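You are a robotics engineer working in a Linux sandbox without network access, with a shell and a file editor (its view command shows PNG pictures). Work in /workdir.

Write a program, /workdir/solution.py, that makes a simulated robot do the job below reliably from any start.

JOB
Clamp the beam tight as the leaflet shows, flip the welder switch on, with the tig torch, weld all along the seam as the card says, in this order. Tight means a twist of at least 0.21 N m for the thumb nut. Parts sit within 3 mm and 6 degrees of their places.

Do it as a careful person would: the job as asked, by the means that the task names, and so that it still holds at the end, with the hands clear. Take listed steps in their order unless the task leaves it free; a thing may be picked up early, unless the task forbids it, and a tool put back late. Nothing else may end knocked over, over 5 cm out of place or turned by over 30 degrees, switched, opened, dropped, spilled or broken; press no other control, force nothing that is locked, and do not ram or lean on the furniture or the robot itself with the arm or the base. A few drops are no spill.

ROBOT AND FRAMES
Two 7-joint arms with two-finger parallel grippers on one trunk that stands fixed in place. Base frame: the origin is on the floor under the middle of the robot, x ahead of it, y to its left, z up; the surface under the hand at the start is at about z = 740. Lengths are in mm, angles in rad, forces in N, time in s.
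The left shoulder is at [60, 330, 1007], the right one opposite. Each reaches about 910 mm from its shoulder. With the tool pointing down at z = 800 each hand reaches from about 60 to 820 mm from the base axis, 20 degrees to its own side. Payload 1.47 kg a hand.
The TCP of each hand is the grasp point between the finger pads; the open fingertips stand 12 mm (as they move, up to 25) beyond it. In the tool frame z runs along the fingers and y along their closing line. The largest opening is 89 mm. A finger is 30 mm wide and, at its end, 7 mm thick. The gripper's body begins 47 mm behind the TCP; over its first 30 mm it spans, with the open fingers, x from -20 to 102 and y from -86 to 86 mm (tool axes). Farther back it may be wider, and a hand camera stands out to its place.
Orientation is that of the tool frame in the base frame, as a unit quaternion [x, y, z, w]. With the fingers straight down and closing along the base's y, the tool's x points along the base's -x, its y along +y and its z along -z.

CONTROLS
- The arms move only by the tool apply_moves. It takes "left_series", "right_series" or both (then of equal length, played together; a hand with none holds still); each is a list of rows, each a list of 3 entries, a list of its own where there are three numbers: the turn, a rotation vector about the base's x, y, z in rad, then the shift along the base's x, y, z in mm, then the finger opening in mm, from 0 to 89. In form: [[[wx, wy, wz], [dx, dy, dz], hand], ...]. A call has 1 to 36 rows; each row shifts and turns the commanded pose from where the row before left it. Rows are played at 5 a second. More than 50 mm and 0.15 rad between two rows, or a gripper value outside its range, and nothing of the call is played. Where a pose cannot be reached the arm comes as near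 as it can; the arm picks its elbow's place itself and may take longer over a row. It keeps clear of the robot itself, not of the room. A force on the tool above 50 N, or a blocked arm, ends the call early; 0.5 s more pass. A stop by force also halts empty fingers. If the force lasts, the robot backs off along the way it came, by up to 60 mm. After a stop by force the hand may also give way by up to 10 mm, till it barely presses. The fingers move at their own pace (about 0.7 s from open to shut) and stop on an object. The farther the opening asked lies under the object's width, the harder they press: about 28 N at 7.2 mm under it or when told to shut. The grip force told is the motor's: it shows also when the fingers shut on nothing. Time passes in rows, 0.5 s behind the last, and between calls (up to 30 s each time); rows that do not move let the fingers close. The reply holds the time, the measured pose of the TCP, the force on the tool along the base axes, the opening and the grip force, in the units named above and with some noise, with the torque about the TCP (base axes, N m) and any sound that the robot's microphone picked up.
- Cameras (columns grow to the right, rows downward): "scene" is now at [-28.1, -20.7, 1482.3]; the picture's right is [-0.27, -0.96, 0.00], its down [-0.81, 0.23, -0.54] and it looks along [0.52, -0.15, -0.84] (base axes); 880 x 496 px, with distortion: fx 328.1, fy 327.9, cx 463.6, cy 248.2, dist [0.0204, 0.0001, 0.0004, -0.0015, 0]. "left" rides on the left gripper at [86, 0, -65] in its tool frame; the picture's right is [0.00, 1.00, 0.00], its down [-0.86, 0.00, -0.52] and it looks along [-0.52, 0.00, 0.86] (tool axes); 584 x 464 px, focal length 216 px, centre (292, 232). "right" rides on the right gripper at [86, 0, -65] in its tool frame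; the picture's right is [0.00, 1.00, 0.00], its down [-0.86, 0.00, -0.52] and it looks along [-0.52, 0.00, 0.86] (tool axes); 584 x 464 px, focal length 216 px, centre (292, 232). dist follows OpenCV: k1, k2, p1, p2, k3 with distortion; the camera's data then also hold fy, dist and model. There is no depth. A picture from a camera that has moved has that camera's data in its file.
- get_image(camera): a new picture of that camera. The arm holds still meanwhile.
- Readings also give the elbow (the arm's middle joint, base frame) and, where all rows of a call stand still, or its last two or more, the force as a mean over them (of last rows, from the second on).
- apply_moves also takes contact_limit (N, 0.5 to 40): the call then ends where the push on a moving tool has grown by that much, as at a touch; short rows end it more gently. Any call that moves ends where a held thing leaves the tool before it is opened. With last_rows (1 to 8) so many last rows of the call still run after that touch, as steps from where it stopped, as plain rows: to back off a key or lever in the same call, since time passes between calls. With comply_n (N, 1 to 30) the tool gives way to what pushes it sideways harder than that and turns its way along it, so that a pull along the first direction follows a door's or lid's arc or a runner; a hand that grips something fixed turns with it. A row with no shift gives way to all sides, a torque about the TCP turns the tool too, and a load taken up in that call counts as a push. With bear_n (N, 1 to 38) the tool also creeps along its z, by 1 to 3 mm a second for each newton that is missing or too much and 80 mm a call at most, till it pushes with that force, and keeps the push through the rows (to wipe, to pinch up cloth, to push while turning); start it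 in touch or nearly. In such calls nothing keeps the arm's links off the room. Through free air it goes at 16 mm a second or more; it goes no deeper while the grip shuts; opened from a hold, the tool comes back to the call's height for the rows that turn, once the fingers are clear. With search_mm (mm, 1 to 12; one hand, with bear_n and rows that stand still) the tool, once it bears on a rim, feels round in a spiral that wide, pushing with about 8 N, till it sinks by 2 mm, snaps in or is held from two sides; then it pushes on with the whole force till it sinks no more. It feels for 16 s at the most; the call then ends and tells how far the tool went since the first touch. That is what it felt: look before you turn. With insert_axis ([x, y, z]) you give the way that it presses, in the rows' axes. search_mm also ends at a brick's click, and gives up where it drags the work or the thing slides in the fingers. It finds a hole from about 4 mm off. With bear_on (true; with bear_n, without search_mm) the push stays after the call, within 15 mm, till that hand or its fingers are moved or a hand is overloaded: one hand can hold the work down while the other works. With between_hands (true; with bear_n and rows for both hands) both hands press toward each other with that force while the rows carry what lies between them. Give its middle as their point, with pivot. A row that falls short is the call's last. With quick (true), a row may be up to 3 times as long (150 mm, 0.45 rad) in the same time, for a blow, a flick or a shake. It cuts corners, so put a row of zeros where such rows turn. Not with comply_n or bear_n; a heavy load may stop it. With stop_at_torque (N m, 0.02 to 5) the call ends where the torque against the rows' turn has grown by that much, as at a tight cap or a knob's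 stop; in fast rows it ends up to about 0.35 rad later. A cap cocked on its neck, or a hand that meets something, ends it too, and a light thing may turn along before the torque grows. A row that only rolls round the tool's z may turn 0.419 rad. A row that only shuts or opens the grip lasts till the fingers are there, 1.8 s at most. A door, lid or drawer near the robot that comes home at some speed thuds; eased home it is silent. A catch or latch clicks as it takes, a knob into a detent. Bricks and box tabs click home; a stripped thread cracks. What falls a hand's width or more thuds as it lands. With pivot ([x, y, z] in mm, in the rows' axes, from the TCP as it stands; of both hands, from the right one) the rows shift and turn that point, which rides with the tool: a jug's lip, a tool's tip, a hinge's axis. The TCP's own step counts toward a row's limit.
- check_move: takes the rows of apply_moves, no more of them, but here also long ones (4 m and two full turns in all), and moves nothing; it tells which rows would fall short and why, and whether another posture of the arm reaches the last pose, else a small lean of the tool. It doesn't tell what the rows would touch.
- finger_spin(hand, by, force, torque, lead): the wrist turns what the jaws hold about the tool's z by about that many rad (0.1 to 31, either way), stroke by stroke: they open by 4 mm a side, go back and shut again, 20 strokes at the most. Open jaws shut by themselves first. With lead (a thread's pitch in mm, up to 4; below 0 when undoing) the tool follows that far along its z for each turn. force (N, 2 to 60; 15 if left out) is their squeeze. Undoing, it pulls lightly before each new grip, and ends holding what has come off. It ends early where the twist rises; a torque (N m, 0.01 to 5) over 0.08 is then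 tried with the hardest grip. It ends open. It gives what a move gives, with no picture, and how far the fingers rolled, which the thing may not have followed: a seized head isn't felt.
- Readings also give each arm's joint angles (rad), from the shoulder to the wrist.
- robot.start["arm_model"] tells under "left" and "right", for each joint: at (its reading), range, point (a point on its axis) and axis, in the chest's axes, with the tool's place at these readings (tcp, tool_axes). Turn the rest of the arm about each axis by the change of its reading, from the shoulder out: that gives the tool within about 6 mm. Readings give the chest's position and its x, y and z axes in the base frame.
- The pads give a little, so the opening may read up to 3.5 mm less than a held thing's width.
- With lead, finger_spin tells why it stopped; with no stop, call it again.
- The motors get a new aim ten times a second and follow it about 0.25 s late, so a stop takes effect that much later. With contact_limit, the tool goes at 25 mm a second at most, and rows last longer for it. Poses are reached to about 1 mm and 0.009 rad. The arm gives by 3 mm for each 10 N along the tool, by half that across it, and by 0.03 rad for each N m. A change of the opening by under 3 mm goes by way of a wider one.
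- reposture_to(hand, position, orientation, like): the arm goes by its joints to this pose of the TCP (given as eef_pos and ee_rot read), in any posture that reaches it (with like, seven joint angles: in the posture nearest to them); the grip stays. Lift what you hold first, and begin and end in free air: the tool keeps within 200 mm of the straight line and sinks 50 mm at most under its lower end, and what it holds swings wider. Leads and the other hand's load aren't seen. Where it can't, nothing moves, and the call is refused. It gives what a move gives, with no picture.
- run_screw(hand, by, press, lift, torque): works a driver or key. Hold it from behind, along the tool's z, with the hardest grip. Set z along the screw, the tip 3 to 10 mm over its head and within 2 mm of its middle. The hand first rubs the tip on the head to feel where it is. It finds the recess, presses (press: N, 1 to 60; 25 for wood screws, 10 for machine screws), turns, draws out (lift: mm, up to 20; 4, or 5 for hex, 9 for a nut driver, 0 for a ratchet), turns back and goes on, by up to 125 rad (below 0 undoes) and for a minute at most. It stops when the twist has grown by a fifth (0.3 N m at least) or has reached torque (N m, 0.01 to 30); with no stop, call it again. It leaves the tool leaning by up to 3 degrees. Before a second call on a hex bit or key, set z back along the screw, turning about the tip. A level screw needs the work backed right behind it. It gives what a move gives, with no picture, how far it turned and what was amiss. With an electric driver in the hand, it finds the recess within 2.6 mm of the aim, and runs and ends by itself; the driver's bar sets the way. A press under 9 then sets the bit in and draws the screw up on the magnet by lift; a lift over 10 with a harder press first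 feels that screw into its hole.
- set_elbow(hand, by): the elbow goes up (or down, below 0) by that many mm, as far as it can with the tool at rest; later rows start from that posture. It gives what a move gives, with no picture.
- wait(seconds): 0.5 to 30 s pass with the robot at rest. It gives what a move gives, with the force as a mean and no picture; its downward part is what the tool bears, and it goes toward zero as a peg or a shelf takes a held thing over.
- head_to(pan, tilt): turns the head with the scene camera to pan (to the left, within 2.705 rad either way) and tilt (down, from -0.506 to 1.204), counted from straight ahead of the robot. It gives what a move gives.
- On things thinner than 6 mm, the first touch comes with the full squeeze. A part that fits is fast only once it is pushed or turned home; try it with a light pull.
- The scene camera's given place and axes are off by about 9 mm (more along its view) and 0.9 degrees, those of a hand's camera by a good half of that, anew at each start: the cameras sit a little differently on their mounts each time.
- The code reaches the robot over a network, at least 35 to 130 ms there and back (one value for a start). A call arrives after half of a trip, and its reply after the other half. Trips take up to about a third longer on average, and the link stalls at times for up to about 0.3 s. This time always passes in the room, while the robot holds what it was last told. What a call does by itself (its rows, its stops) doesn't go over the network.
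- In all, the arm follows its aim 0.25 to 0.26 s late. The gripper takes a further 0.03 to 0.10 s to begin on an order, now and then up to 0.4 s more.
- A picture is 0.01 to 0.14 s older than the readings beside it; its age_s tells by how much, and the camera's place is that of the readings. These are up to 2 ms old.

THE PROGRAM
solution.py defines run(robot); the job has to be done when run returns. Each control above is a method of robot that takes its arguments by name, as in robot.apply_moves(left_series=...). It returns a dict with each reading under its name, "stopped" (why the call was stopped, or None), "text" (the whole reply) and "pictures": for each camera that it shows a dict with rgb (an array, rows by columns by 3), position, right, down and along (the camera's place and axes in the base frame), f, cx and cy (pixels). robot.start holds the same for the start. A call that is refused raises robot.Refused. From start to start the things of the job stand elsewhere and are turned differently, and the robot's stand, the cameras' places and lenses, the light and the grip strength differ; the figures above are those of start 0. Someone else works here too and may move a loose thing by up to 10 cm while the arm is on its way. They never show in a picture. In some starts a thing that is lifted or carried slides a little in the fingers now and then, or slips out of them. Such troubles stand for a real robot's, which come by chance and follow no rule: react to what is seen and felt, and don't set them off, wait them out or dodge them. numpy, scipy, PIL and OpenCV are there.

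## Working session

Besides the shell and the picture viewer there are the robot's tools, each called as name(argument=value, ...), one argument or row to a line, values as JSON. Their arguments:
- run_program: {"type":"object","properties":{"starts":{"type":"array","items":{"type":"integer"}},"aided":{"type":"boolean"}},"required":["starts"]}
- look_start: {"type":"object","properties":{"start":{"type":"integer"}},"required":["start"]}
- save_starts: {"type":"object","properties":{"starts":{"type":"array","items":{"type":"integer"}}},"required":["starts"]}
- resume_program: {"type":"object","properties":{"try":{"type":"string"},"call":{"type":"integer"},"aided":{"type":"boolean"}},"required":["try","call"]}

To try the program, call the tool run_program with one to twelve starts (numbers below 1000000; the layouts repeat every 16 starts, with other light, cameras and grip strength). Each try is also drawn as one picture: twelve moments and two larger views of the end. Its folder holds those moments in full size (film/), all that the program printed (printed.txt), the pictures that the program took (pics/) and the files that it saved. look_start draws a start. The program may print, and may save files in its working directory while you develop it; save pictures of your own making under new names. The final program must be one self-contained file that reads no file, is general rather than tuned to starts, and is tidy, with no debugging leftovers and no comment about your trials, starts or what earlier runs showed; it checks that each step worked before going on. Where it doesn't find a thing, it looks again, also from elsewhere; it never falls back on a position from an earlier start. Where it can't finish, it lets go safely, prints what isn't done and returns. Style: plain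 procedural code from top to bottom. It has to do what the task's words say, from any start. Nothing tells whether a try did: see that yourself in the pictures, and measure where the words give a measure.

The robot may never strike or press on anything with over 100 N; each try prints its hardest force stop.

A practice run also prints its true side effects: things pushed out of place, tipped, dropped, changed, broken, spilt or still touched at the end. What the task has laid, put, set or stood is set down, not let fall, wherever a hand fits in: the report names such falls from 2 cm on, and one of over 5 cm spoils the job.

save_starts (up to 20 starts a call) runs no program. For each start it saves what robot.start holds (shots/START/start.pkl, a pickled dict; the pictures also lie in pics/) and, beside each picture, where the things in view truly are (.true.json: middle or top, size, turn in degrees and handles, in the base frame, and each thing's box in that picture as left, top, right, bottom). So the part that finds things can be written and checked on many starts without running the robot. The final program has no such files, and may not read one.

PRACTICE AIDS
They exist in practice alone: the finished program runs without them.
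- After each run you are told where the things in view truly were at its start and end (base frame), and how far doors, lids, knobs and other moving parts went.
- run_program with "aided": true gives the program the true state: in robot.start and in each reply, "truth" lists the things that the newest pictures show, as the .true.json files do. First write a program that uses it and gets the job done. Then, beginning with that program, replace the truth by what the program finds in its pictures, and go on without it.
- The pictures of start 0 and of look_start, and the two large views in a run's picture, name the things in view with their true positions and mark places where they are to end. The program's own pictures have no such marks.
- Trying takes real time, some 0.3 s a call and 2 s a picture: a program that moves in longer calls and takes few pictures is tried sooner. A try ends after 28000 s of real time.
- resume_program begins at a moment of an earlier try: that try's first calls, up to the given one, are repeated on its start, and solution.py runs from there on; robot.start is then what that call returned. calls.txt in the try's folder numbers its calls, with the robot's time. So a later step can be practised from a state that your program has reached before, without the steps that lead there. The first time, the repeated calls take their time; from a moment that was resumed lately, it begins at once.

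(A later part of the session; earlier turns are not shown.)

```bash
cd /workdir && cat src/08_handle.py src/09_finish.py src/10_run.py
```

```text
# ---------------------------------------------------------------- choosing a grasp

def grasps(kind):
    """Ways to hold a thing across its width, as poses of the tool in its frame, and what each costs."""
    pad = filled_box(pose((finger_length(SIZE[kind][1]) - 10) * UP), (30, 0, 20), 1.0)
    offsets = {"tube": (0, -12, 12, -23, 23), "strap": (0, -5, 5)}.get(kind, (0,))
    frames, costs = [], []
    for pitch, offset in itertools.product(np.radians(range(-50, 51, 10)), offsets):
        frame = pose(turn=(0, pitch, 0)) @ FINGERS_DOWN
        x, _, z = mapped(frame, pad).T
        top = z.min() + GRIP_DEPTH[kind]
        frames.append(shifted(frame, (offset - x[z <= top].mean(), 0, SIZE[kind][2] / 2 - top)))
        costs.append(abs(pitch) + 3 * pitch ** 2 + abs(offset) / 30)
    return np.array(frames), np.array(costs)


def stand_ins(kind, frame, leeway):
    """Poses that serve for the given one, by the part's symmetry or a turn within the leeway, and their costs."""
    yaws = np.radians(range(0, 360, 30 if kind == "nut" else 180))
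    changes = list(itertools.product(yaws, (0, -0.5, 0.5, -1, 1) if any(leeway) else (0,)))
    frames = [frame @ pose(turn=yaw * UP) @ pose(turn=share * np.array(leeway)) for yaw, share in changes]
    return np.array(frames), np.array([3 + 3 * abs(share) if share else 0 for _, share in changes])


def rate_grasps(hand, frames, holds, opening, points, room):
    """The cost and the hand's winding for each grasp (rows) of the part at each pose (columns)."""
    goals = (frames @ holds[:, None]).reshape(-1, 4, 4)
    windings = winding(hand, goals, postures(hand, goals)[0][:, 6])
    return pose_costs(hand, goals, opening, points, room).reshape(len(holds), -1), windings.reshape(len(holds), -1)


def plan_move(part, source, target):
    """The cheapest way for one hand to take the part from the source pose to the target pose."""
    kind, points, plans = part.kind, obstacles(part), []
    holds, hold_costs = grasps(kind)
    sources, source_costs = stand_ins(kind, source, (0, 0, 0.4 * (kind in ("run-off piece", "strap"))))
    targets, target_costs = stand_ins(kind, target, (0.26 * (kind == "tube"), 0, 0))
    for hand in HANDS:
        leaving, winding_after = rate_grasps(hand, targets, holds, SIZE[kind][1] + 7, points, 3)
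        for margin in (22, 10) if np.isfinite(leaving).any() else ():
            taking, winding_before = rate_grasps(hand, sources, holds, SIZE[kind][1] + margin, points, 8)
            spin = np.abs(winding_after[:, None] - winding_before[..., None])
            costs = (hold_costs[:, None, None] + (taking + source_costs)[..., None] + (leaving + target_costs)[:, None]
                     + 0.15 * spin + 30 * (spin > 2) * (kind == "tube") + (margin < 22) + 0.7 * S.parked[hand])
            h, s, t = np.unravel_index(costs.argmin(), costs.shape)
            plans.append(SimpleNamespace(part=part, hand=hand, grasp=holds[h], source=sources[s], target=targets[t],
                                         opening=SIZE[kind][1] + margin, cost=costs.min(), final=True))
    return min(plans, key=lambda plan: plan.cost, default=SimpleNamespace(cost=math.inf))


def plan_next_move(part, target):
    """A move to the target; where that is awkward, a move to a spot on the jig from which it is easy."""
    best = plan_move(part, part.pose, target)
    if best.cost > 8 and part.kind != "tube":
        for y, yaw in itertools.product((-168, -62, 62, 168), (0, math.pi / 2)):
            spot = on_jig(0, y, ground_height(0, y) + SIZE[part.kind][2] / 2, yaw)
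            plan = plan_move(part, part.pose, spot)
            plan.final = False
            plan.cost += 3 + (plan_move(part, spot, target).cost if plan.cost < best.cost else 0)
            best = min(best, plan, key=lambda option: option.cost)
    if best.cost == math.inf:
        raise RuntimeError(f"a {part.kind} is out of reach")
    return best


# ---------------------------------------------------------------- taking, carrying and letting go

def backed_off(frame):
    return frame @ pose(-55 * UP)


def holding(plan):
    return abs(width(plan.hand) - SIZE[plan.part.kind][1]) < 4


def close_on(plan):
    """From just above it, put the fingers round the thing and shut them. True if they hold it."""
    hand, goal = plan.hand, plan.source @ plan.grasp
    play(hand, [goal @ pose(-28 * UP)], step=15)
    if play(hand, [goal], step=4, contact_limit=6):
        grip(hand, 0)
        if holding(plan):
            S.held = plan
            return True
        grip(hand, plan.opening)
    play(hand, [backed_off(goal)], step=15)
    return False


def fit_in_hand(plan, view):
    """The grasp as the view shows it; between the pads the thing can slide two ways and tip."""
    guess = view.tool @ inverse(plan.grasp)
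    frame, score = fit_outlines([view], features_of(plan.part.kind), guess, (5, 0.5, 5, 0, 0.1, 0.01), (10, 5, 2))
    return inverse(frame) @ view.tool, score


def take(plan):
    """Go to the thing, see that it is still there, and grip it. True if the hand holds it.

    A tube is too long and shiny to be judged from close by; it is weighed in the hand instead.
    """
    hand, part = plan.hand, plan.part
    if not travel(hand, backed_off(plan.source @ plan.grasp), plan.opening):
        return False
    if part.kind != "tube":
        seen, score = fit_part([look(hand)], part.kind, part.pose)
        shift, turn = step_between(part.pose, seen)
        if score < 0.45 or length(shift) > 8 or length(turn) > 0.15:
            return False
        plan.source, part.pose = stepped(plan.source, shift, turn), seen
    return close_on(plan)


def mean_load(hand, count):
    """The force and the torque on the resting tool, as means of that many readings."""
    readings = [command("wait", seconds=0.5) for _ in range(count)]
    return np.mean([(reading[hand + "_wrist_force"], reading[hand + "_wrist_torque"]) for reading in readings], 0)


def sits_well(plan):
    """Whether the thing is still in the fingers, and about as it was gripped."""
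    if plan.part.kind == "tube":
        torque = mean_load(plan.hand, 4)[1]
        middle = tool(plan.hand)[:3, 3] + 1000 * np.cross(torque, UP) / TUBE_WEIGHT
        return holding(plan) and abs((middle - held_pose(plan)[:3, 3]) @ held_pose(plan)[:3, 0]) < 9
    fit, score = fit_in_hand(plan, look(plan.hand))
    shift, turn = step_between(inverse(plan.grasp), inverse(fit))
    return holding(plan) and score > 0.4 and length(shift) < 4.5 and length(turn) < 0.09


def carry(plan, goal):
    """Carry the held thing to above that pose, no higher than the way needs. True if it got there."""
    hand, kind, points = plan.hand, plan.part.kind, obstacles(plan.part)

    def clear(frame):
        held = frame @ inverse(plan.grasp)
        return (mapped(held, corners(SIZE[kind]))[:, 2].min() > S.jig[2, 3] + 35
                and room_round(kind, held, points) > 9 and clearance(frame, width(hand), points) > 9)

    way = np.array([S.aim[hand]] + way_between(hand, S.aim[hand], goal @ plan.grasp))
    for frame in way:
        while not clear(frame):
            frame[2, 3] += 3
    way[:, 2, 3] = maximum_filter1d(way[:, 2, 3], 3)
    arrived = play(hand, way[:1], step=12) and play(hand, way[1:])
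    return arrived or (holding(plan) and not S.now["stopped"] and play(hand, way[-1:]))


def held_pose(plan):
    return tool(plan.hand) @ inverse(plan.grasp)


def let_go(plan):
    """Open the fingers a little and draw the hand back."""
    plan.part.pose, S.held = held_pose(plan), None
    grip(plan.hand, SIZE[plan.part.kind][1] + 7)
    play(plan.hand, [backed_off(S.aim[plan.hand])], step=14)


# ---------------------------------------------------------------- seating the parts

def lower(plan, start, slack):
    """Feel the part down from that high over its target, searching round where it lands short. True once it is down."""
    hand, goal = plan.hand, plan.target @ plan.grasp
    play(hand, [shifted(goal, start * UP)], step=5, contact_limit=6)
    for _ in range(5):
        feel(hand, (goal[2, 3] - S.aim[hand][2, 3] - 5) * UP, 5, speed=10)
        if tool(hand)[2, 3] - goal[2, 3] < slack or not holding(plan):
            return holding(plan)
        command("apply_moves", **{hand + "_series": [row(0 * UP, 0 * UP, 0)] * 2},
                bear_n=6, search_mm=4, insert_axis=[0, 0, -1])
        S.aim[hand] = tool(hand)
        play(hand, [shifted(S.aim[hand], 2.5 * UP)])
    return False


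def seat_run_off_piece(plan):
    """Down between the locators, then out against the end stop, which leaves the tubes all the room there is."""
    outward = S.jig[:3, 1] * np.sign(in_jig(plan.target)[1])
    plan.target = shifted(plan.target, -2 * outward)
    if not lower(plan, 17, 2.5):
        return False
    play(plan.hand, [shifted(S.aim[plan.hand], 1.5 * UP)])
    feel(plan.hand, 4 * outward, 3, speed=4)
    feel(plan.hand, -3 * UP, 3, speed=4)
    return True


def seat_tube(plan):
    """One end first, against its run-off piece; then level, over to the far side, and down."""
    hand, side, across = plan.hand, SIDE[plan.hand], S.jig[:3, 0]
    toward_end = side * S.jig[:3, 1]
    level = shifted(plan.target, 5 * UP - 3 * across)
    raised_middle = shifted(level, (52.5 - in_jig(level)[2]) * UP - 8 * toward_end)
    slanted = stepped(raised_middle, 0 * UP, -0.07 * side * across) @ plan.grasp
    above = shifted(slanted, (S.aim[hand][2, 3] - slanted[2, 3]) * UP)
    if not play(hand, [above, slanted], step=5, turn_step=0.025, contact_limit=5):
        return False
    if not feel(hand, 20 * toward_end, 2.5, speed=6):
        return False
    level = shifted(level, ((S.aim[hand] - slanted)[:3, 3] @ toward_end - 9.6) * toward_end)
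    play(hand, [level @ plan.grasp], step=3, turn_step=0.01, contact_limit=8)
    if feel(hand, 6 * across, 3, speed=4):
        play(hand, [shifted(S.aim[hand], -0.4 * across)])
    feel(hand, (plan.target[2, 3] - held_pose(plan)[2, 3] - 5) * UP, 6)
    return held_pose(plan)[2, 3] - plan.target[2, 3] < 4


def seat(plan):
    """Put the held part on its target. True if it went all the way down."""
    kind = plan.part.kind
    if not plan.final:
        return lower(plan, 5, 4)
    if kind == "run-off piece":
        return seat_run_off_piece(plan)
    if kind == "tube":
        return seat_tube(plan)
    return lower(plan, STUD_TOP + 3 - in_jig(plan.target)[2] + SIZE[kind][2] / 2, 2.5)


def tube_lies_home(plan):
    """Press on the tube's middle with the fingertips: its top must be at the beam's height."""
    hand, over = plan.hand, plan.target @ plan.grasp
    tips = mapped(over, corners((30, 16, 0)) + finger_length(2) * UP)
    touching = shifted(over, (S.jig[2, 3] + BEAM_TOP - tips[:, 2].min()) * UP)
    grip(hand, 2)
    touched = play(hand, [shifted(touching, 28 * UP)], step=15) and feel(hand, -37 * UP, 5, speed=12)
    home = touched and abs(tool(hand)[2, 3] - touching[2, 3]) < 4
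    play(hand, [shifted(S.aim[hand], 5 * UP), backed_off(touching)], step=20)
    return home


def lies_home(plan, place):
    """Whether the part that was let go is seen, or felt, to be in its place."""
    kind = plan.part.kind
    if kind == "tube":
        return tube_lies_home(plan)
    seen, score = fit_part([look(plan.hand)], kind, place)
    shift, turn = step_between(place, seen)
    return score > 0.4 and length(shift) < 2.8 and length(turn) < math.radians(5)


def put_back(plan):
    """Set a part that can't be seated down where it lay, so that it can be taken afresh."""
    if holding(plan) and carry(plan, plan.source):
        feel(plan.hand, (plan.source[2, 3] - held_pose(plan)[2, 3] - 3) * UP, 5, speed=15)
    let_go(plan)


def install(kind, place, release_height=0.0):
    """Bring the handier of the loose parts of that kind to its place, letting go that high over it."""
    target = shifted(place, release_height * UP)
    loose = [part for part in S.parts if part.kind == kind and not part.done]
    part = min(loose, key=lambda one: plan_move(one, one.pose, target).cost + length((one.pose - place)[:3, 3]) / 200)
    for _ in range(8):
        plan = plan_next_move(part, target)
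        if not take(plan):
            find_again(part)
        elif not (carry(plan, plan.target) and sits_well(plan) and seat(plan)):
            put_back(plan)
            find_again(part)
        else:
            let_go(plan)
            if not plan.final:
                part.pose = plan.target
            elif lies_home(plan, place):
                part.pose, part.done = place, True
                return
            else:
                find_again(part)
    raise RuntimeError(f"a {kind} won't go into its place")


def lay_in_parts():
    """The parts in the leaflet's order. The second tube leaves no room for a finger, so it slides down the last bit."""
    for y in (-213.4, 213.4):
        install("run-off piece", on_jig(0, y, 24.5))
    install("tube", on_jig(13.0, 0, 24.5, math.pi / 2))
    install("tube", on_jig(-12.4, 0, 24.5, math.pi / 2), GRIP_DEPTH["tube"] + 0.5)
    for x in (STUD_X, -STUD_X):
        install("strap", on_jig(x, 0, STRAP_TOP - SIZE["strap"][2] / 2))
    for x in (STUD_X, -STUD_X):
        install("nut", on_jig(x, 0, THREAD_START + SIZE["nut"][2] / 2))
# ---------------------------------------------------------------- the thumb nuts

def clockwise_arc(start, centre, angle, turn_step, lead=0.0):
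    """Poses that turn the tool about the vertical through the centre, sinking by the lead for each turn."""
    count = max(1, math.ceil(abs(angle) / turn_step))
    return [shifted(turned(start, -part * UP, centre), -lead * part / (2 * math.pi) * UP)
            for part in angle * np.arange(1, count + 1) / count]


def turn_clockwise(hand, centre, angle, turn_step, torque, lead=0.0):
    """Turn the hand by the angle, or till the torque has grown that much. Returns how far it went."""
    start, before = S.aim[hand], winding(hand, tool(hand), joints(hand)[6])
    if play(hand, clockwise_arc(start, centre, angle, turn_step, lead), turn_step=0.41, stop_at_torque=torque):
        return angle
    rough = before - winding(hand, tool(hand), joints(hand)[6])
    return rough + wrapped(lean_and_heading(start)[1] - lean_and_heading(tool(hand))[1] - rough)


def plan_strokes(nut):
    """The hand, grasp and first heading that give the nut the longest comfortable stroke."""
    (holds, hold_costs), step, plans = grasps("nut"), math.pi / 16, []
    frames = np.array([nut.pose @ pose(turn=-index * step * UP) for index in range(32)])
    for hand in HANDS:
        ratings = rate_grasps(hand, frames, holds, 40, obstacles(nut), 2)
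        for hold, hold_cost, costs, windings in zip(holds, hold_costs, *ratings):
            goes_on = (np.maximum(costs, np.roll(costs, -1)) < 2.5) & (np.abs(windings - np.roll(windings, -1)) < 0.5)
            for first in np.flatnonzero(goes_on & ~np.roll(goes_on, 1)):
                stroke = step * np.roll(goes_on, -first).argmin()
                plans.append(SimpleNamespace(part=nut, hand=hand, grasp=hold, source=frames[first], opening=40,
                                             stroke=stroke, cost=10 / stroke + hold_cost + 0.3 * S.parked[hand]))
    if not plans:
        raise RuntimeError("a thumb nut is out of reach")
    return min(plans, key=lambda plan: plan.cost)


def tighten(nut):
    """Spin the nut down stroke by stroke, then twist it slowly till it bears the full torque twice running."""
    plan, centre = plan_strokes(nut), nut.pose[:3, 3]
    hand, pace = plan.hand, 0.4 if plan.grasp[2, 2] < -0.999 else 0.14
    if not (travel(hand, backed_off(plan.source @ plan.grasp), plan.opening) and close_on(plan)):
        raise RuntimeError("a thumb nut can't be gripped")
    stops, total = 0, 0.0
    while holding(plan) and total < 90:
        if stops:
            angle = turn_clockwise(hand, centre, min(plan.stroke, 1.4), 0.04, TIGHTENING_TORQUE)
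        else:
            angle = turn_clockwise(hand, centre, plan.stroke, pace, 0.16, THREAD_PITCH)
        stops, total = stops + 1 if "torque" in str(S.now["stopped"]) else 0, total + max(angle, 0.5)
        if stops == 3:
            let_go(plan)
            return
        height = max(STRAP_TOP, THREAD_START - THREAD_PITCH * total / (2 * math.pi)) + SIZE["nut"][2] / 2
        plan.source = shifted(plan.source, (height - in_jig(plan.source)[2]) * UP)
        grip(hand, plan.opening)
        play(hand, clockwise_arc(S.aim[hand], centre, -angle, pace) + [plan.source @ plan.grasp], turn_step=0.41)
        grip(hand, 0)
    raise RuntimeError("a thumb nut won't come tight")


def tighten_nuts():
    for nut in [part for part in S.parts if part.kind == "nut"]:
        tighten(nut)


# ---------------------------------------------------------------- the switch

def switch_heading(view):
    """Which way the white mark on top of the switch's bar points, from the jig's x axis."""
    spokes = ring(11, SIZE["switch"][2] / 2, 120)
    blue = sampled(view.rgb[..., 2], project(view, S.switch.pose[:3, 3] + spokes))
    x, y, _ = (blue - (blue.max() + np.median(blue)) / 2).clip(0) @ spokes
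    return wrapped(math.atan2(y, x) - yaw_of(S.jig))


def switch_on():
    """Turn the bar a quarter turn, so that its mark points from OFF on the left to ON on the right."""
    upright = pose(S.switch.pose[:3, 3], yaw_of(S.jig) * UP)
    plan = plan_next_move(S.switch, upright)
    hand, middle = plan.hand, plan.target
    for _ in range(4):
        if not travel(hand, backed_off(middle @ plan.grasp), 45):
            continue
        heading = switch_heading(look(hand))
        if abs(heading + math.pi / 4) < 0.15:
            return
        plan.source, plan.opening = middle @ pose(turn=heading * UP), 45
        if play(hand, [backed_off(plan.source @ plan.grasp)]) and close_on(plan):
            turn_clockwise(hand, middle[:3, 3], heading + math.pi / 4 + 0.12, 0.05, 0.3)
            let_go(plan)
            S.switch.pose = upright
    raise RuntimeError("the switch won't turn to ON")


# ---------------------------------------------------------------- the weld

def torch_on_seam(y, height, attitude):
    """The torch's pose with its tip that high over the seam.

    Its attitude (heading, pitch, roll) is the given one at the left end and eases to upright at the right.
    """
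    upright = np.array([math.pi / 2, 0, 0])
    angles = upright + (attitude - upright) * (y + SEAM_END) / (2 * SEAM_END)
    return S.jig @ pose((0.4, y, BEAM_TOP + height), Rotation.from_euler("ZYX", angles).as_rotvec()) @ pose(-TORCH_TIP)


def plan_weld():
    """The hand, grasp and attitude that take the torch from its rest all along the seam with the least strain."""
    points, (holds, hold_costs), plans = obstacles(S.torch), grasps("torch"), []
    attitudes = np.radians(list(itertools.product(range(40, 91, 10), (0, -5), range(-24, 25, 8))))
    frames = np.array([S.torch.pose] + [torch_on_seam(SEAM_END, 0, attitude) for attitude in attitudes])
    for hand in HANDS:
        costs, windings = rate_grasps(hand, frames, holds, 42, points, 8)
        costs = (costs[:, :1] + costs[:, 1:] + hold_costs[:, None] + np.abs(attitudes - [math.pi / 2, 0, 0]) @ [2, 4, 3]
                 + 2 * S.parked[hand] + np.where(np.abs(windings[:, 1:] - windings[:, :1]) < math.pi, 0, np.inf))
        plans += [SimpleNamespace(part=S.torch, hand=hand, grasp=holds[h], source=S.torch.pose, opening=42,
                                  attitude=attitudes[a], cost=costs[h, a]) for h, a in np.argwhere(np.isfinite(costs))]
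    tall = points[points[:, 2] > S.jig[2, 3] + BEAM_TOP + 3]
    for plan in sorted(plans, key=lambda plan: plan.cost):
        way = np.array([torch_on_seam(y, 0, plan.attitude) for y in np.linspace(SEAM_END, -SEAM_END, 21)])
        if pose_costs(plan.hand, way @ plan.grasp, 20, points, 8).max() < 4 and all(room_round("torch", frame, tall) > 2 for frame in way):
            return plan
    raise RuntimeError("the torch can't reach along the seam")


def run_bead(plan, start, end):
    """Touch the tip on the seam, lift it to strike the arc, follow the seam without a stop, and lift away.

    A pause between calls would be a stop, so all of it is one call. Its rows last long enough because
    the idle hand moves too, and under a contact limit no hand goes faster than 25 mm a second.
    """
    hand, idle = plan.hand, OTHER[plan.hand]
    ready = torch_on_seam(start, 7, plan.attitude)
    if not (carry(plan, ready) and sits_well(plan) and play(hand, [ready @ plan.grasp], step=3, contact_limit=2)):
        return
    if not feel(hand, -17 * UP, 1.5, speed=2.5):
        return
    touch = in_jig(held_pose(plan) @ pose(TORCH_TIP))[2] - BEAM_TOP
    height = np.clip(ARC_LENGTH, touch + 3.5, touch + 5.7)
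    count = math.ceil((start - end) / 11.75)
    way = [S.aim[hand]] + [torch_on_seam(y, height, plan.attitude) @ plan.grasp for y in np.linspace(start, end, count + 1)]
    way.append(shifted(way[-1], 25 * UP))
    stride = 25 * (start - end) / count / WELDING_SPEED
    strides = [0] + [stride if index % 4 < 2 else -stride for index in range(count)] + [0]
    command("apply_moves", contact_limit=8, last_rows=1,
            **{hand + "_series": [row(*step_between(a, b), 0) for a, b in zip(way, way[1:])],
               idle + "_series": [row(dz * UP, 0 * UP, S.opening[idle]) for dz in strides]})
    S.aim = {one: tool(one) for one in HANDS}


def put_torch_back(plan):
    plan.target = plan.source
    seated = carry(plan, plan.target) and sits_well(plan) and lower(plan, 16, 3)
    let_go(plan)
    seen, score = fit_part([look(plan.hand)], "torch", plan.target)
    if not (seated and score > 0.4 and length((seen - plan.target)[:3, 3]) < 10):
        raise RuntimeError("the torch isn't back in its rest")
    S.torch.pose = seen


def unwelded_stretches():
    views = []
    for y in (-135, 0, 135):
        target = on_jig(0, y, BEAM_TOP)[:3, 3]
        views += look_at(nearer_hand(target), target, 170, yaw_of(S.jig) + math.pi)
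    return []


def weld():
    """Weld from left to right, look the bead over, and go back to any stretch that was missed."""
    stretches = [(SEAM_END - 1.5, -SEAM_END - 0.5)]
    for _ in range(4):
        plan = plan_weld()
        if not take(plan):
            S.torch.pose = search("the torch", find_torch, [], S.torch.pose[:3, 3] + 150 * S.jig[:3, 1])
            continue
        for start, end in stretches:
            run_bead(plan, start, end)
        put_torch_back(plan)
        stretches = unwelded_stretches()
        if not stretches:
            return
    raise RuntimeError("the bead has gaps")
# ---------------------------------------------------------------- the job

def begin(robot):
    S.robot, S.now = robot, robot.start
    S.arm, S.chest = robot.start["arm_model"], np.array(robot.start["chest position"], float)
    S.bias = dict.fromkeys(HANDS, 0 * UP)
    S.aim = {hand: tool(hand) for hand in HANDS}
    S.opening = dict.fromkeys(HANDS, WIDE_OPEN)
    S.parked = dict.fromkeys(HANDS, False)
    S.mount = dict.fromkeys(HANDS + ("scene",), np.eye(4))
    S.jig = pose(BENCH_HEIGHT * UP)
    S.parts, S.held = [], None
    S.fixtures = {hand: np.concatenate([ring(75, z) + shoulder(hand) for z in range(-260, 80, 20)]) for hand in HANDS}


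def stand_clear():
    """Set down whatever is still held, and take both hands away."""
    if S.held:
        feel(S.held.hand, -150 * UP, 5, speed=20)
        let_go(S.held)
    for hand in HANDS:
        park(hand)


def run(robot):
    begin(robot)
    steps = [("finding the things", survey), ("laying the parts in the jig", lay_in_parts),
             ("tightening the thumb nuts", tighten_nuts), ("switching the welder on", switch_on),
             ("welding the seam", weld)]
    try:
        while steps:
            steps[0][1]()
            steps.pop(0)
        print("The beam is clamped tight, the welder is on and the seam is welded.")
    except (RuntimeError, robot.Refused) as trouble:
        print(f"Stopped because {trouble}. Not done: {', '.join(name for name, _ in steps)}.")
    stand_clear()
```

```bash
cd /workdir && cat dev/log.py dev/held.py dev/lg dev/sub.py dev/lib.py; ls runs dev
```

```text
import pickle as _pk, time as _tm, traceback as _tb
np.set_printoptions(precision=2, suppress=True, linewidth=200)
D = SimpleNamespace(n=0, depth=0, truth=None, stack=[], log=None, rec=None)
def _s(v):
    if isinstance(v, np.ndarray) and v.shape == (4, 4):
        w = Rotation.from_matrix(v[:3, :3]).as_euler('ZYX', degrees=True) if v[2, 2] > 0 else np.degrees(np.r_[lean_and_heading(v)[1], lean_and_heading(v)[0][:2]])
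        return '<%.1f %.1f %.1f|%.1f %.1f %.1f>' % (*(in_jig(v) if abs(v[2, 3]) > 400 else v[:3, 3]), *w)
    if isinstance(v, np.ndarray): return str(v) if v.size < 12 else 'arr'
    if isinstance(v, (float, np.floating)): return '%.2f' % v
    if isinstance(v, SimpleNamespace):
        return 'V%s' % getattr(v, 'n', '') if hasattr(v, 'rgb') else '{' + ' '.join(_s(x) for k, x in vars(v).items() if k in ('kind', 'pose', 'hand', 'take', 'leave', 'cost', 'score')) + '}'
    if isinstance(v, (list, tuple)): return '[' + ' '.join(_s(x) for x in v[:9]) + (' ..]' if len(v) > 9 else ']')
    return 'fn' if callable(v) else str(v)
def say(*a): print('%6.1f' % S.now['time'], ' ' * D.depth, *[_s(x) for x in a], flush=True, file=D.log)
def _trace(name):
    f = globals().get(name)
    if not f: return
    def g(*a, **k):
        D.depth += 1; D.stack.append(name); t = _tm.process_time()
        try: r = f(*a, **k)
        finally: D.depth -= 1; D.stack.pop()
        t = _tm.process_time() - t
        say(name, *a, '->', r, '(cpu %.1f)' % t if t > 1.5 else '')
        return r
    globals()[name] = g
_make_view = make_view
def make_view(camera, picture):
    v = _make_view(camera, picture); v.n = D.n; D.n += 1
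    d = dict(vars(v)); d['rgb'] = cv2.imencode('.png', v.rgb.astype(np.uint8))[1]; d['free'] = None
    d.update(width=width(camera) if camera in HANDS else 0, truth=D.truth, jig=S.jig, mount=dict(S.mount), stack=list(D.stack), time=S.now['time'],
             parts=[{k: x for k, x in vars(p).items() if not isinstance(x, SimpleNamespace)} for p in S.parts])
    _pk.dump(d, open('v%03d.pkl' % v.n, 'wb'))
    return v
class _Spy:
    def __init__(s, r): s.r = r; s.start = r.start; s.Refused = r.Refused; D.truth = r.start.get('truth'); s.n = 0
    def __getattr__(s, name):
        def g(**k):
            s.n += 1
            if S.now['time'] > LIMIT: raise KeyError('time limit')
            try: r = getattr(s.r, name)(**k)
            except s.Refused as e:
                say('REFUSED', name, str(e)[:200]); raise
            D.truth = r.get('truth', D.truth)
            if name != 'get_image':
                hp = getattr(S, 'held', None)
                _pk.dump(dict(n=s.n, name=name, k=k, stack=list(D.stack), held=hp and (hp.part.kind, hp.hand, hp.grasp), aim=dict(S.aim), r={x: y for x, y in r.items() if x not in ('pictures', 'text')}), D.rec); D.rec.flush()
                ex = [l.split('; the commanded')[0].replace('the force on the tool changed by as much as was asked', 'CONTACT')[:170] for l in r['text'].split('\n') if not l.startswith(('left_', 'right_', 'chest', 'head', 'time', 'left joints', 'right joints'))]
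                h = k.get('hand') or ('left' if 'left_series' in k else 'right')
                if ex and name != 'check_move': print('%6.1f' % r['time'], ' ' * D.depth, '#%d' % s.n, ex, 'F', r[h + '_wrist_force'], 'T', r[h + '_wrist_torque'], 'w', r[h + '_grip_width'], 'at', np.array(r[h + '_eef_pos']) - S.jig[:3, 3], *(('q', np.array(r[h + '_joint angles'])) if 'CONTACT' not in str(ex) else ()), flush=True, file=D.log)
            return r
        return g
_run = run
def run(robot):
    t = _tm.time(); D.log = open('log.txt', 'w'); D.rec = open('rec.pkl', 'wb')
    for name in TRACE.split(): _trace(name)
    try: (globals().get('trial') or _run)(_Spy(robot))
    except Exception: print(_tb.format_exc())
    print('END robot time', S.now['time'], 'calls', S.robot.n, 'views', D.n, 'real', round(_tm.time() - t), 'wall', _tm.strftime('%H:%M:%S'))
LIMIT = 1100
TRACE = 'fit_mounts_and_jig find_switch find_torch find_pair find_again plan_next_move take close_on fit_in_hand sits_well put_back mean_load carry lower seat lies_home plan_strokes tighten turn_clockwise twist switch_heading plan_weld run_bead put_torch_back unwelded_stretches'
_close_on = close_on
def close_on(plan):
    r = _close_on(plan)
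    if r and plan.part.kind not in ('tube', 'switch'): look(plan.hand)
    return r
#!/bin/bash
# lg run start : shortened log
cat /workdir/runs/$(printf %03d $1)_start$2/log.txt | sed -E "s/\{(left|right) [0-9.]+\}//; s/\['stopped in row ([0-9]+) \((left|right) hand\): /r\1 /; s/'\]//; s/ 0\.0 0\.0>/>/g; s/the torque grew by the amount asked/TORQUE/" | cut -c1-${3:-150}
def sub(f,a,b,n=1):
    import glob
    if not f.endswith('.py'): f=glob.glob(f'/workdir/src/{f}*.py')[0]
    s=open(f).read(); assert a in s,('MISSING',f,a[:80]); assert n==0 or s.count(a)==n,('COUNT',s.count(a),a[:80]); open(f,'w').write(s.replace(a,b))
def put(f,name,text):
    import glob,re
    f=glob.glob(f'/workdir/src/{f}*.py')[0]; s=open(f).read()
    m=re.search(r'^def %s\(.*?(?=\n\n\n|\Z)'%name,s,re.S|re.M); assert m,name
    open(f,'w').write(s[:m.start()]+text.strip('\n')+(s[m.end():] or '\n') if text else s[:m.start()]+s[m.end():].lstrip('\n'))
import glob,pickle,json,time,sys
exec(''.join(open(f).read()+'\n\n' for f in sorted(glob.glob('/workdir/src/[0-9]*.py'))))
np.set_printoptions(precision=2,suppress=True,linewidth=200)
def start(s):
    st=pickle.load(open(f'/workdir/shots/{s}/start.pkl','rb')); begin(SimpleNamespace(start=st)); return st
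def truths(s):
    T={}
    for f in glob.glob(f'/workdir/shots/{s}/pics/*.true.json'):
        d=json.load(open(f)); d=d if isinstance(d,list) else d.get('things',d)
        for t in d: T[(t['name'],tuple(t['centre']))]=t
    return list(T.values())
KIND={'clamp strap':'strap','long box tube':'tube','run-off piece':'run-off piece','thumb nut':'nut'}
def tpose(t): return pose(t['centre'],np.radians(t['yaw']+(90 if t['name']=='clamp strap' else 0))*UP)
def rundir(r): return '/workdir/runs/%03d_start%d'%r
def loadv(r,n):
    d=pickle.load(open(f'{rundir(r)}/v{n:03d}.pkl','rb'))
    if not hasattr(S,'now'): start(r[1]%16)
    S.jig=d['jig']; S.mount=d['mount']; S.now=dict(S.now); S.now[d['camera']+'_grip_width']=d['width']
    g=d['given']; S.now[d['camera']+'_eef_pos']=d.get('tool',g)[:3,3]; v=make_view(d['camera'],dict(rgb=cv2.imdecode(d['rgb'],1),f=d['focal'],cx=d['centre'][0]+.5,cy=d['centre'][1]+.5,right=g[:3,0],down=g[:3,1],along=g[:3,2],position=g[:3,3]))
    v.d=d; v.n=n; v.truth=d['truth']; return v
def nviews(r): return len(glob.glob(rundir(r)+'/v???.pkl'))
def show(ims,cols=3,labels=None,z=1,out='/workdir/v/a.png'):
    from mont import mont
    ims=[(i.rgb if hasattr(i,'rgb') else i).clip(0,255).astype(np.uint8) for i in ims]
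    ims=[np.dstack([i]*3) if i.ndim==2 else i[...,::-1].copy() for i in ims]
    if z!=1: ims=[cv2.resize(i,None,fx=z,fy=z,interpolation=cv2.INTER_CUBIC if z>1 else cv2.INTER_AREA) for i in ims]
    mont(ims,out,min(cols,len(ims)),labels)
def overlay(v,shape,T,colour=None,r=30,z=6,span=2,img=None,c=None):
    c=(project(v,T[:3,3]) if c is None else np.array(c)).round().astype(int); im=cv2.getRectSubPix((v.rgb if img is None else img).clip(0,255).astype(np.uint8),(2*r+1,2*r+1),(float(c[0]),float(c[1])))
    im=cv2.resize(im,None,fx=z,fy=z,interpolation=cv2.INTER_NEAREST if z>3 else cv2.INTER_CUBIC); f=lambda p:tuple(((p-c+r+.5)*z).astype(int).tolist())
    if shape is not None:
        P,N=outline(v,shape,T) if not isinstance(shape,tuple) else shape
        for p in project(v,mapped(T,P)): cv2.circle(im,f(p),1,(0,255,255),-1)
        if colour:
            for p in edges_near(v,P,N,T,colour,span)[2]: cv2.circle(im,f(p),1,(255,255,0),-1)
    return im
def world(s):
    """S filled in from the truth of a saved start"""
    start(s); T=[]
    for k in [x for x in list(range(32))+[44,60,76,92] if x%16==s%16]:
        for t in truths(k):
            if not any(t['name']==u['name'] and length(np.array(t['centre'])-u['centre'])<15 for u in T): T.append(t)
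    j=[t for t in T if t['name']=='beam jig'][0]; set_jig(pose([*j['centre'][:2],740]))
    S.parts=[SimpleNamespace(kind=KIND[t['name']],pose=tpose(t),done=False) for t in T if t['name'] in KIND]
    for p in S.parts: p.pose[2,3]=740+SIZE[p.kind][2]/2
    set_switch(on_jig(-65,-440,48)); set_torch(on_jig(-78,-325,76,np.pi))
    S.parked={'left':False,'right':True}
def recs(r):
    f=open(rundir(r)+'/rec.pkl','rb'); R=[]
    while True:
        try: R.append(pickle.load(f))
        except EOFError: return R
def rtool(r,h): return pose(r[h+'_eef_pos'],Rotation.from_quat(r[h+'_ee_rot']).as_rotvec())
def tjig(s): return pose([*[t for t in truths(s%16) if t['name']=='beam jig'][0]['centre'][:2],740])
def tnear(truth,kind,p):
    T=[t for t in truth or [] if KIND.get(t['name'],'torch' if t['name']=='tig torch' else '')==kind]
    return min(T,key=lambda t:length(np.array(t['centre'])-p)) if T else None
dev:
bead.py
cal6.npy
held.py
lg
lib.py
log.py
mont.py
sub.py
survey.py
survey2.py
t.py
t1.py
tcal.py
tfind.py
tplan.py
tplan2.py
tri.py
tsw.py
weldpre.py
xlib.py

runs:
002_start6
003_start6
004_start6
005_start6
006_start6
007_start6
008_start6
010_start6
011_start0
011_start1
011_start10
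011_start11
011_start12
011_start8
012_start0
012_start1
012_start12
012_start6
```

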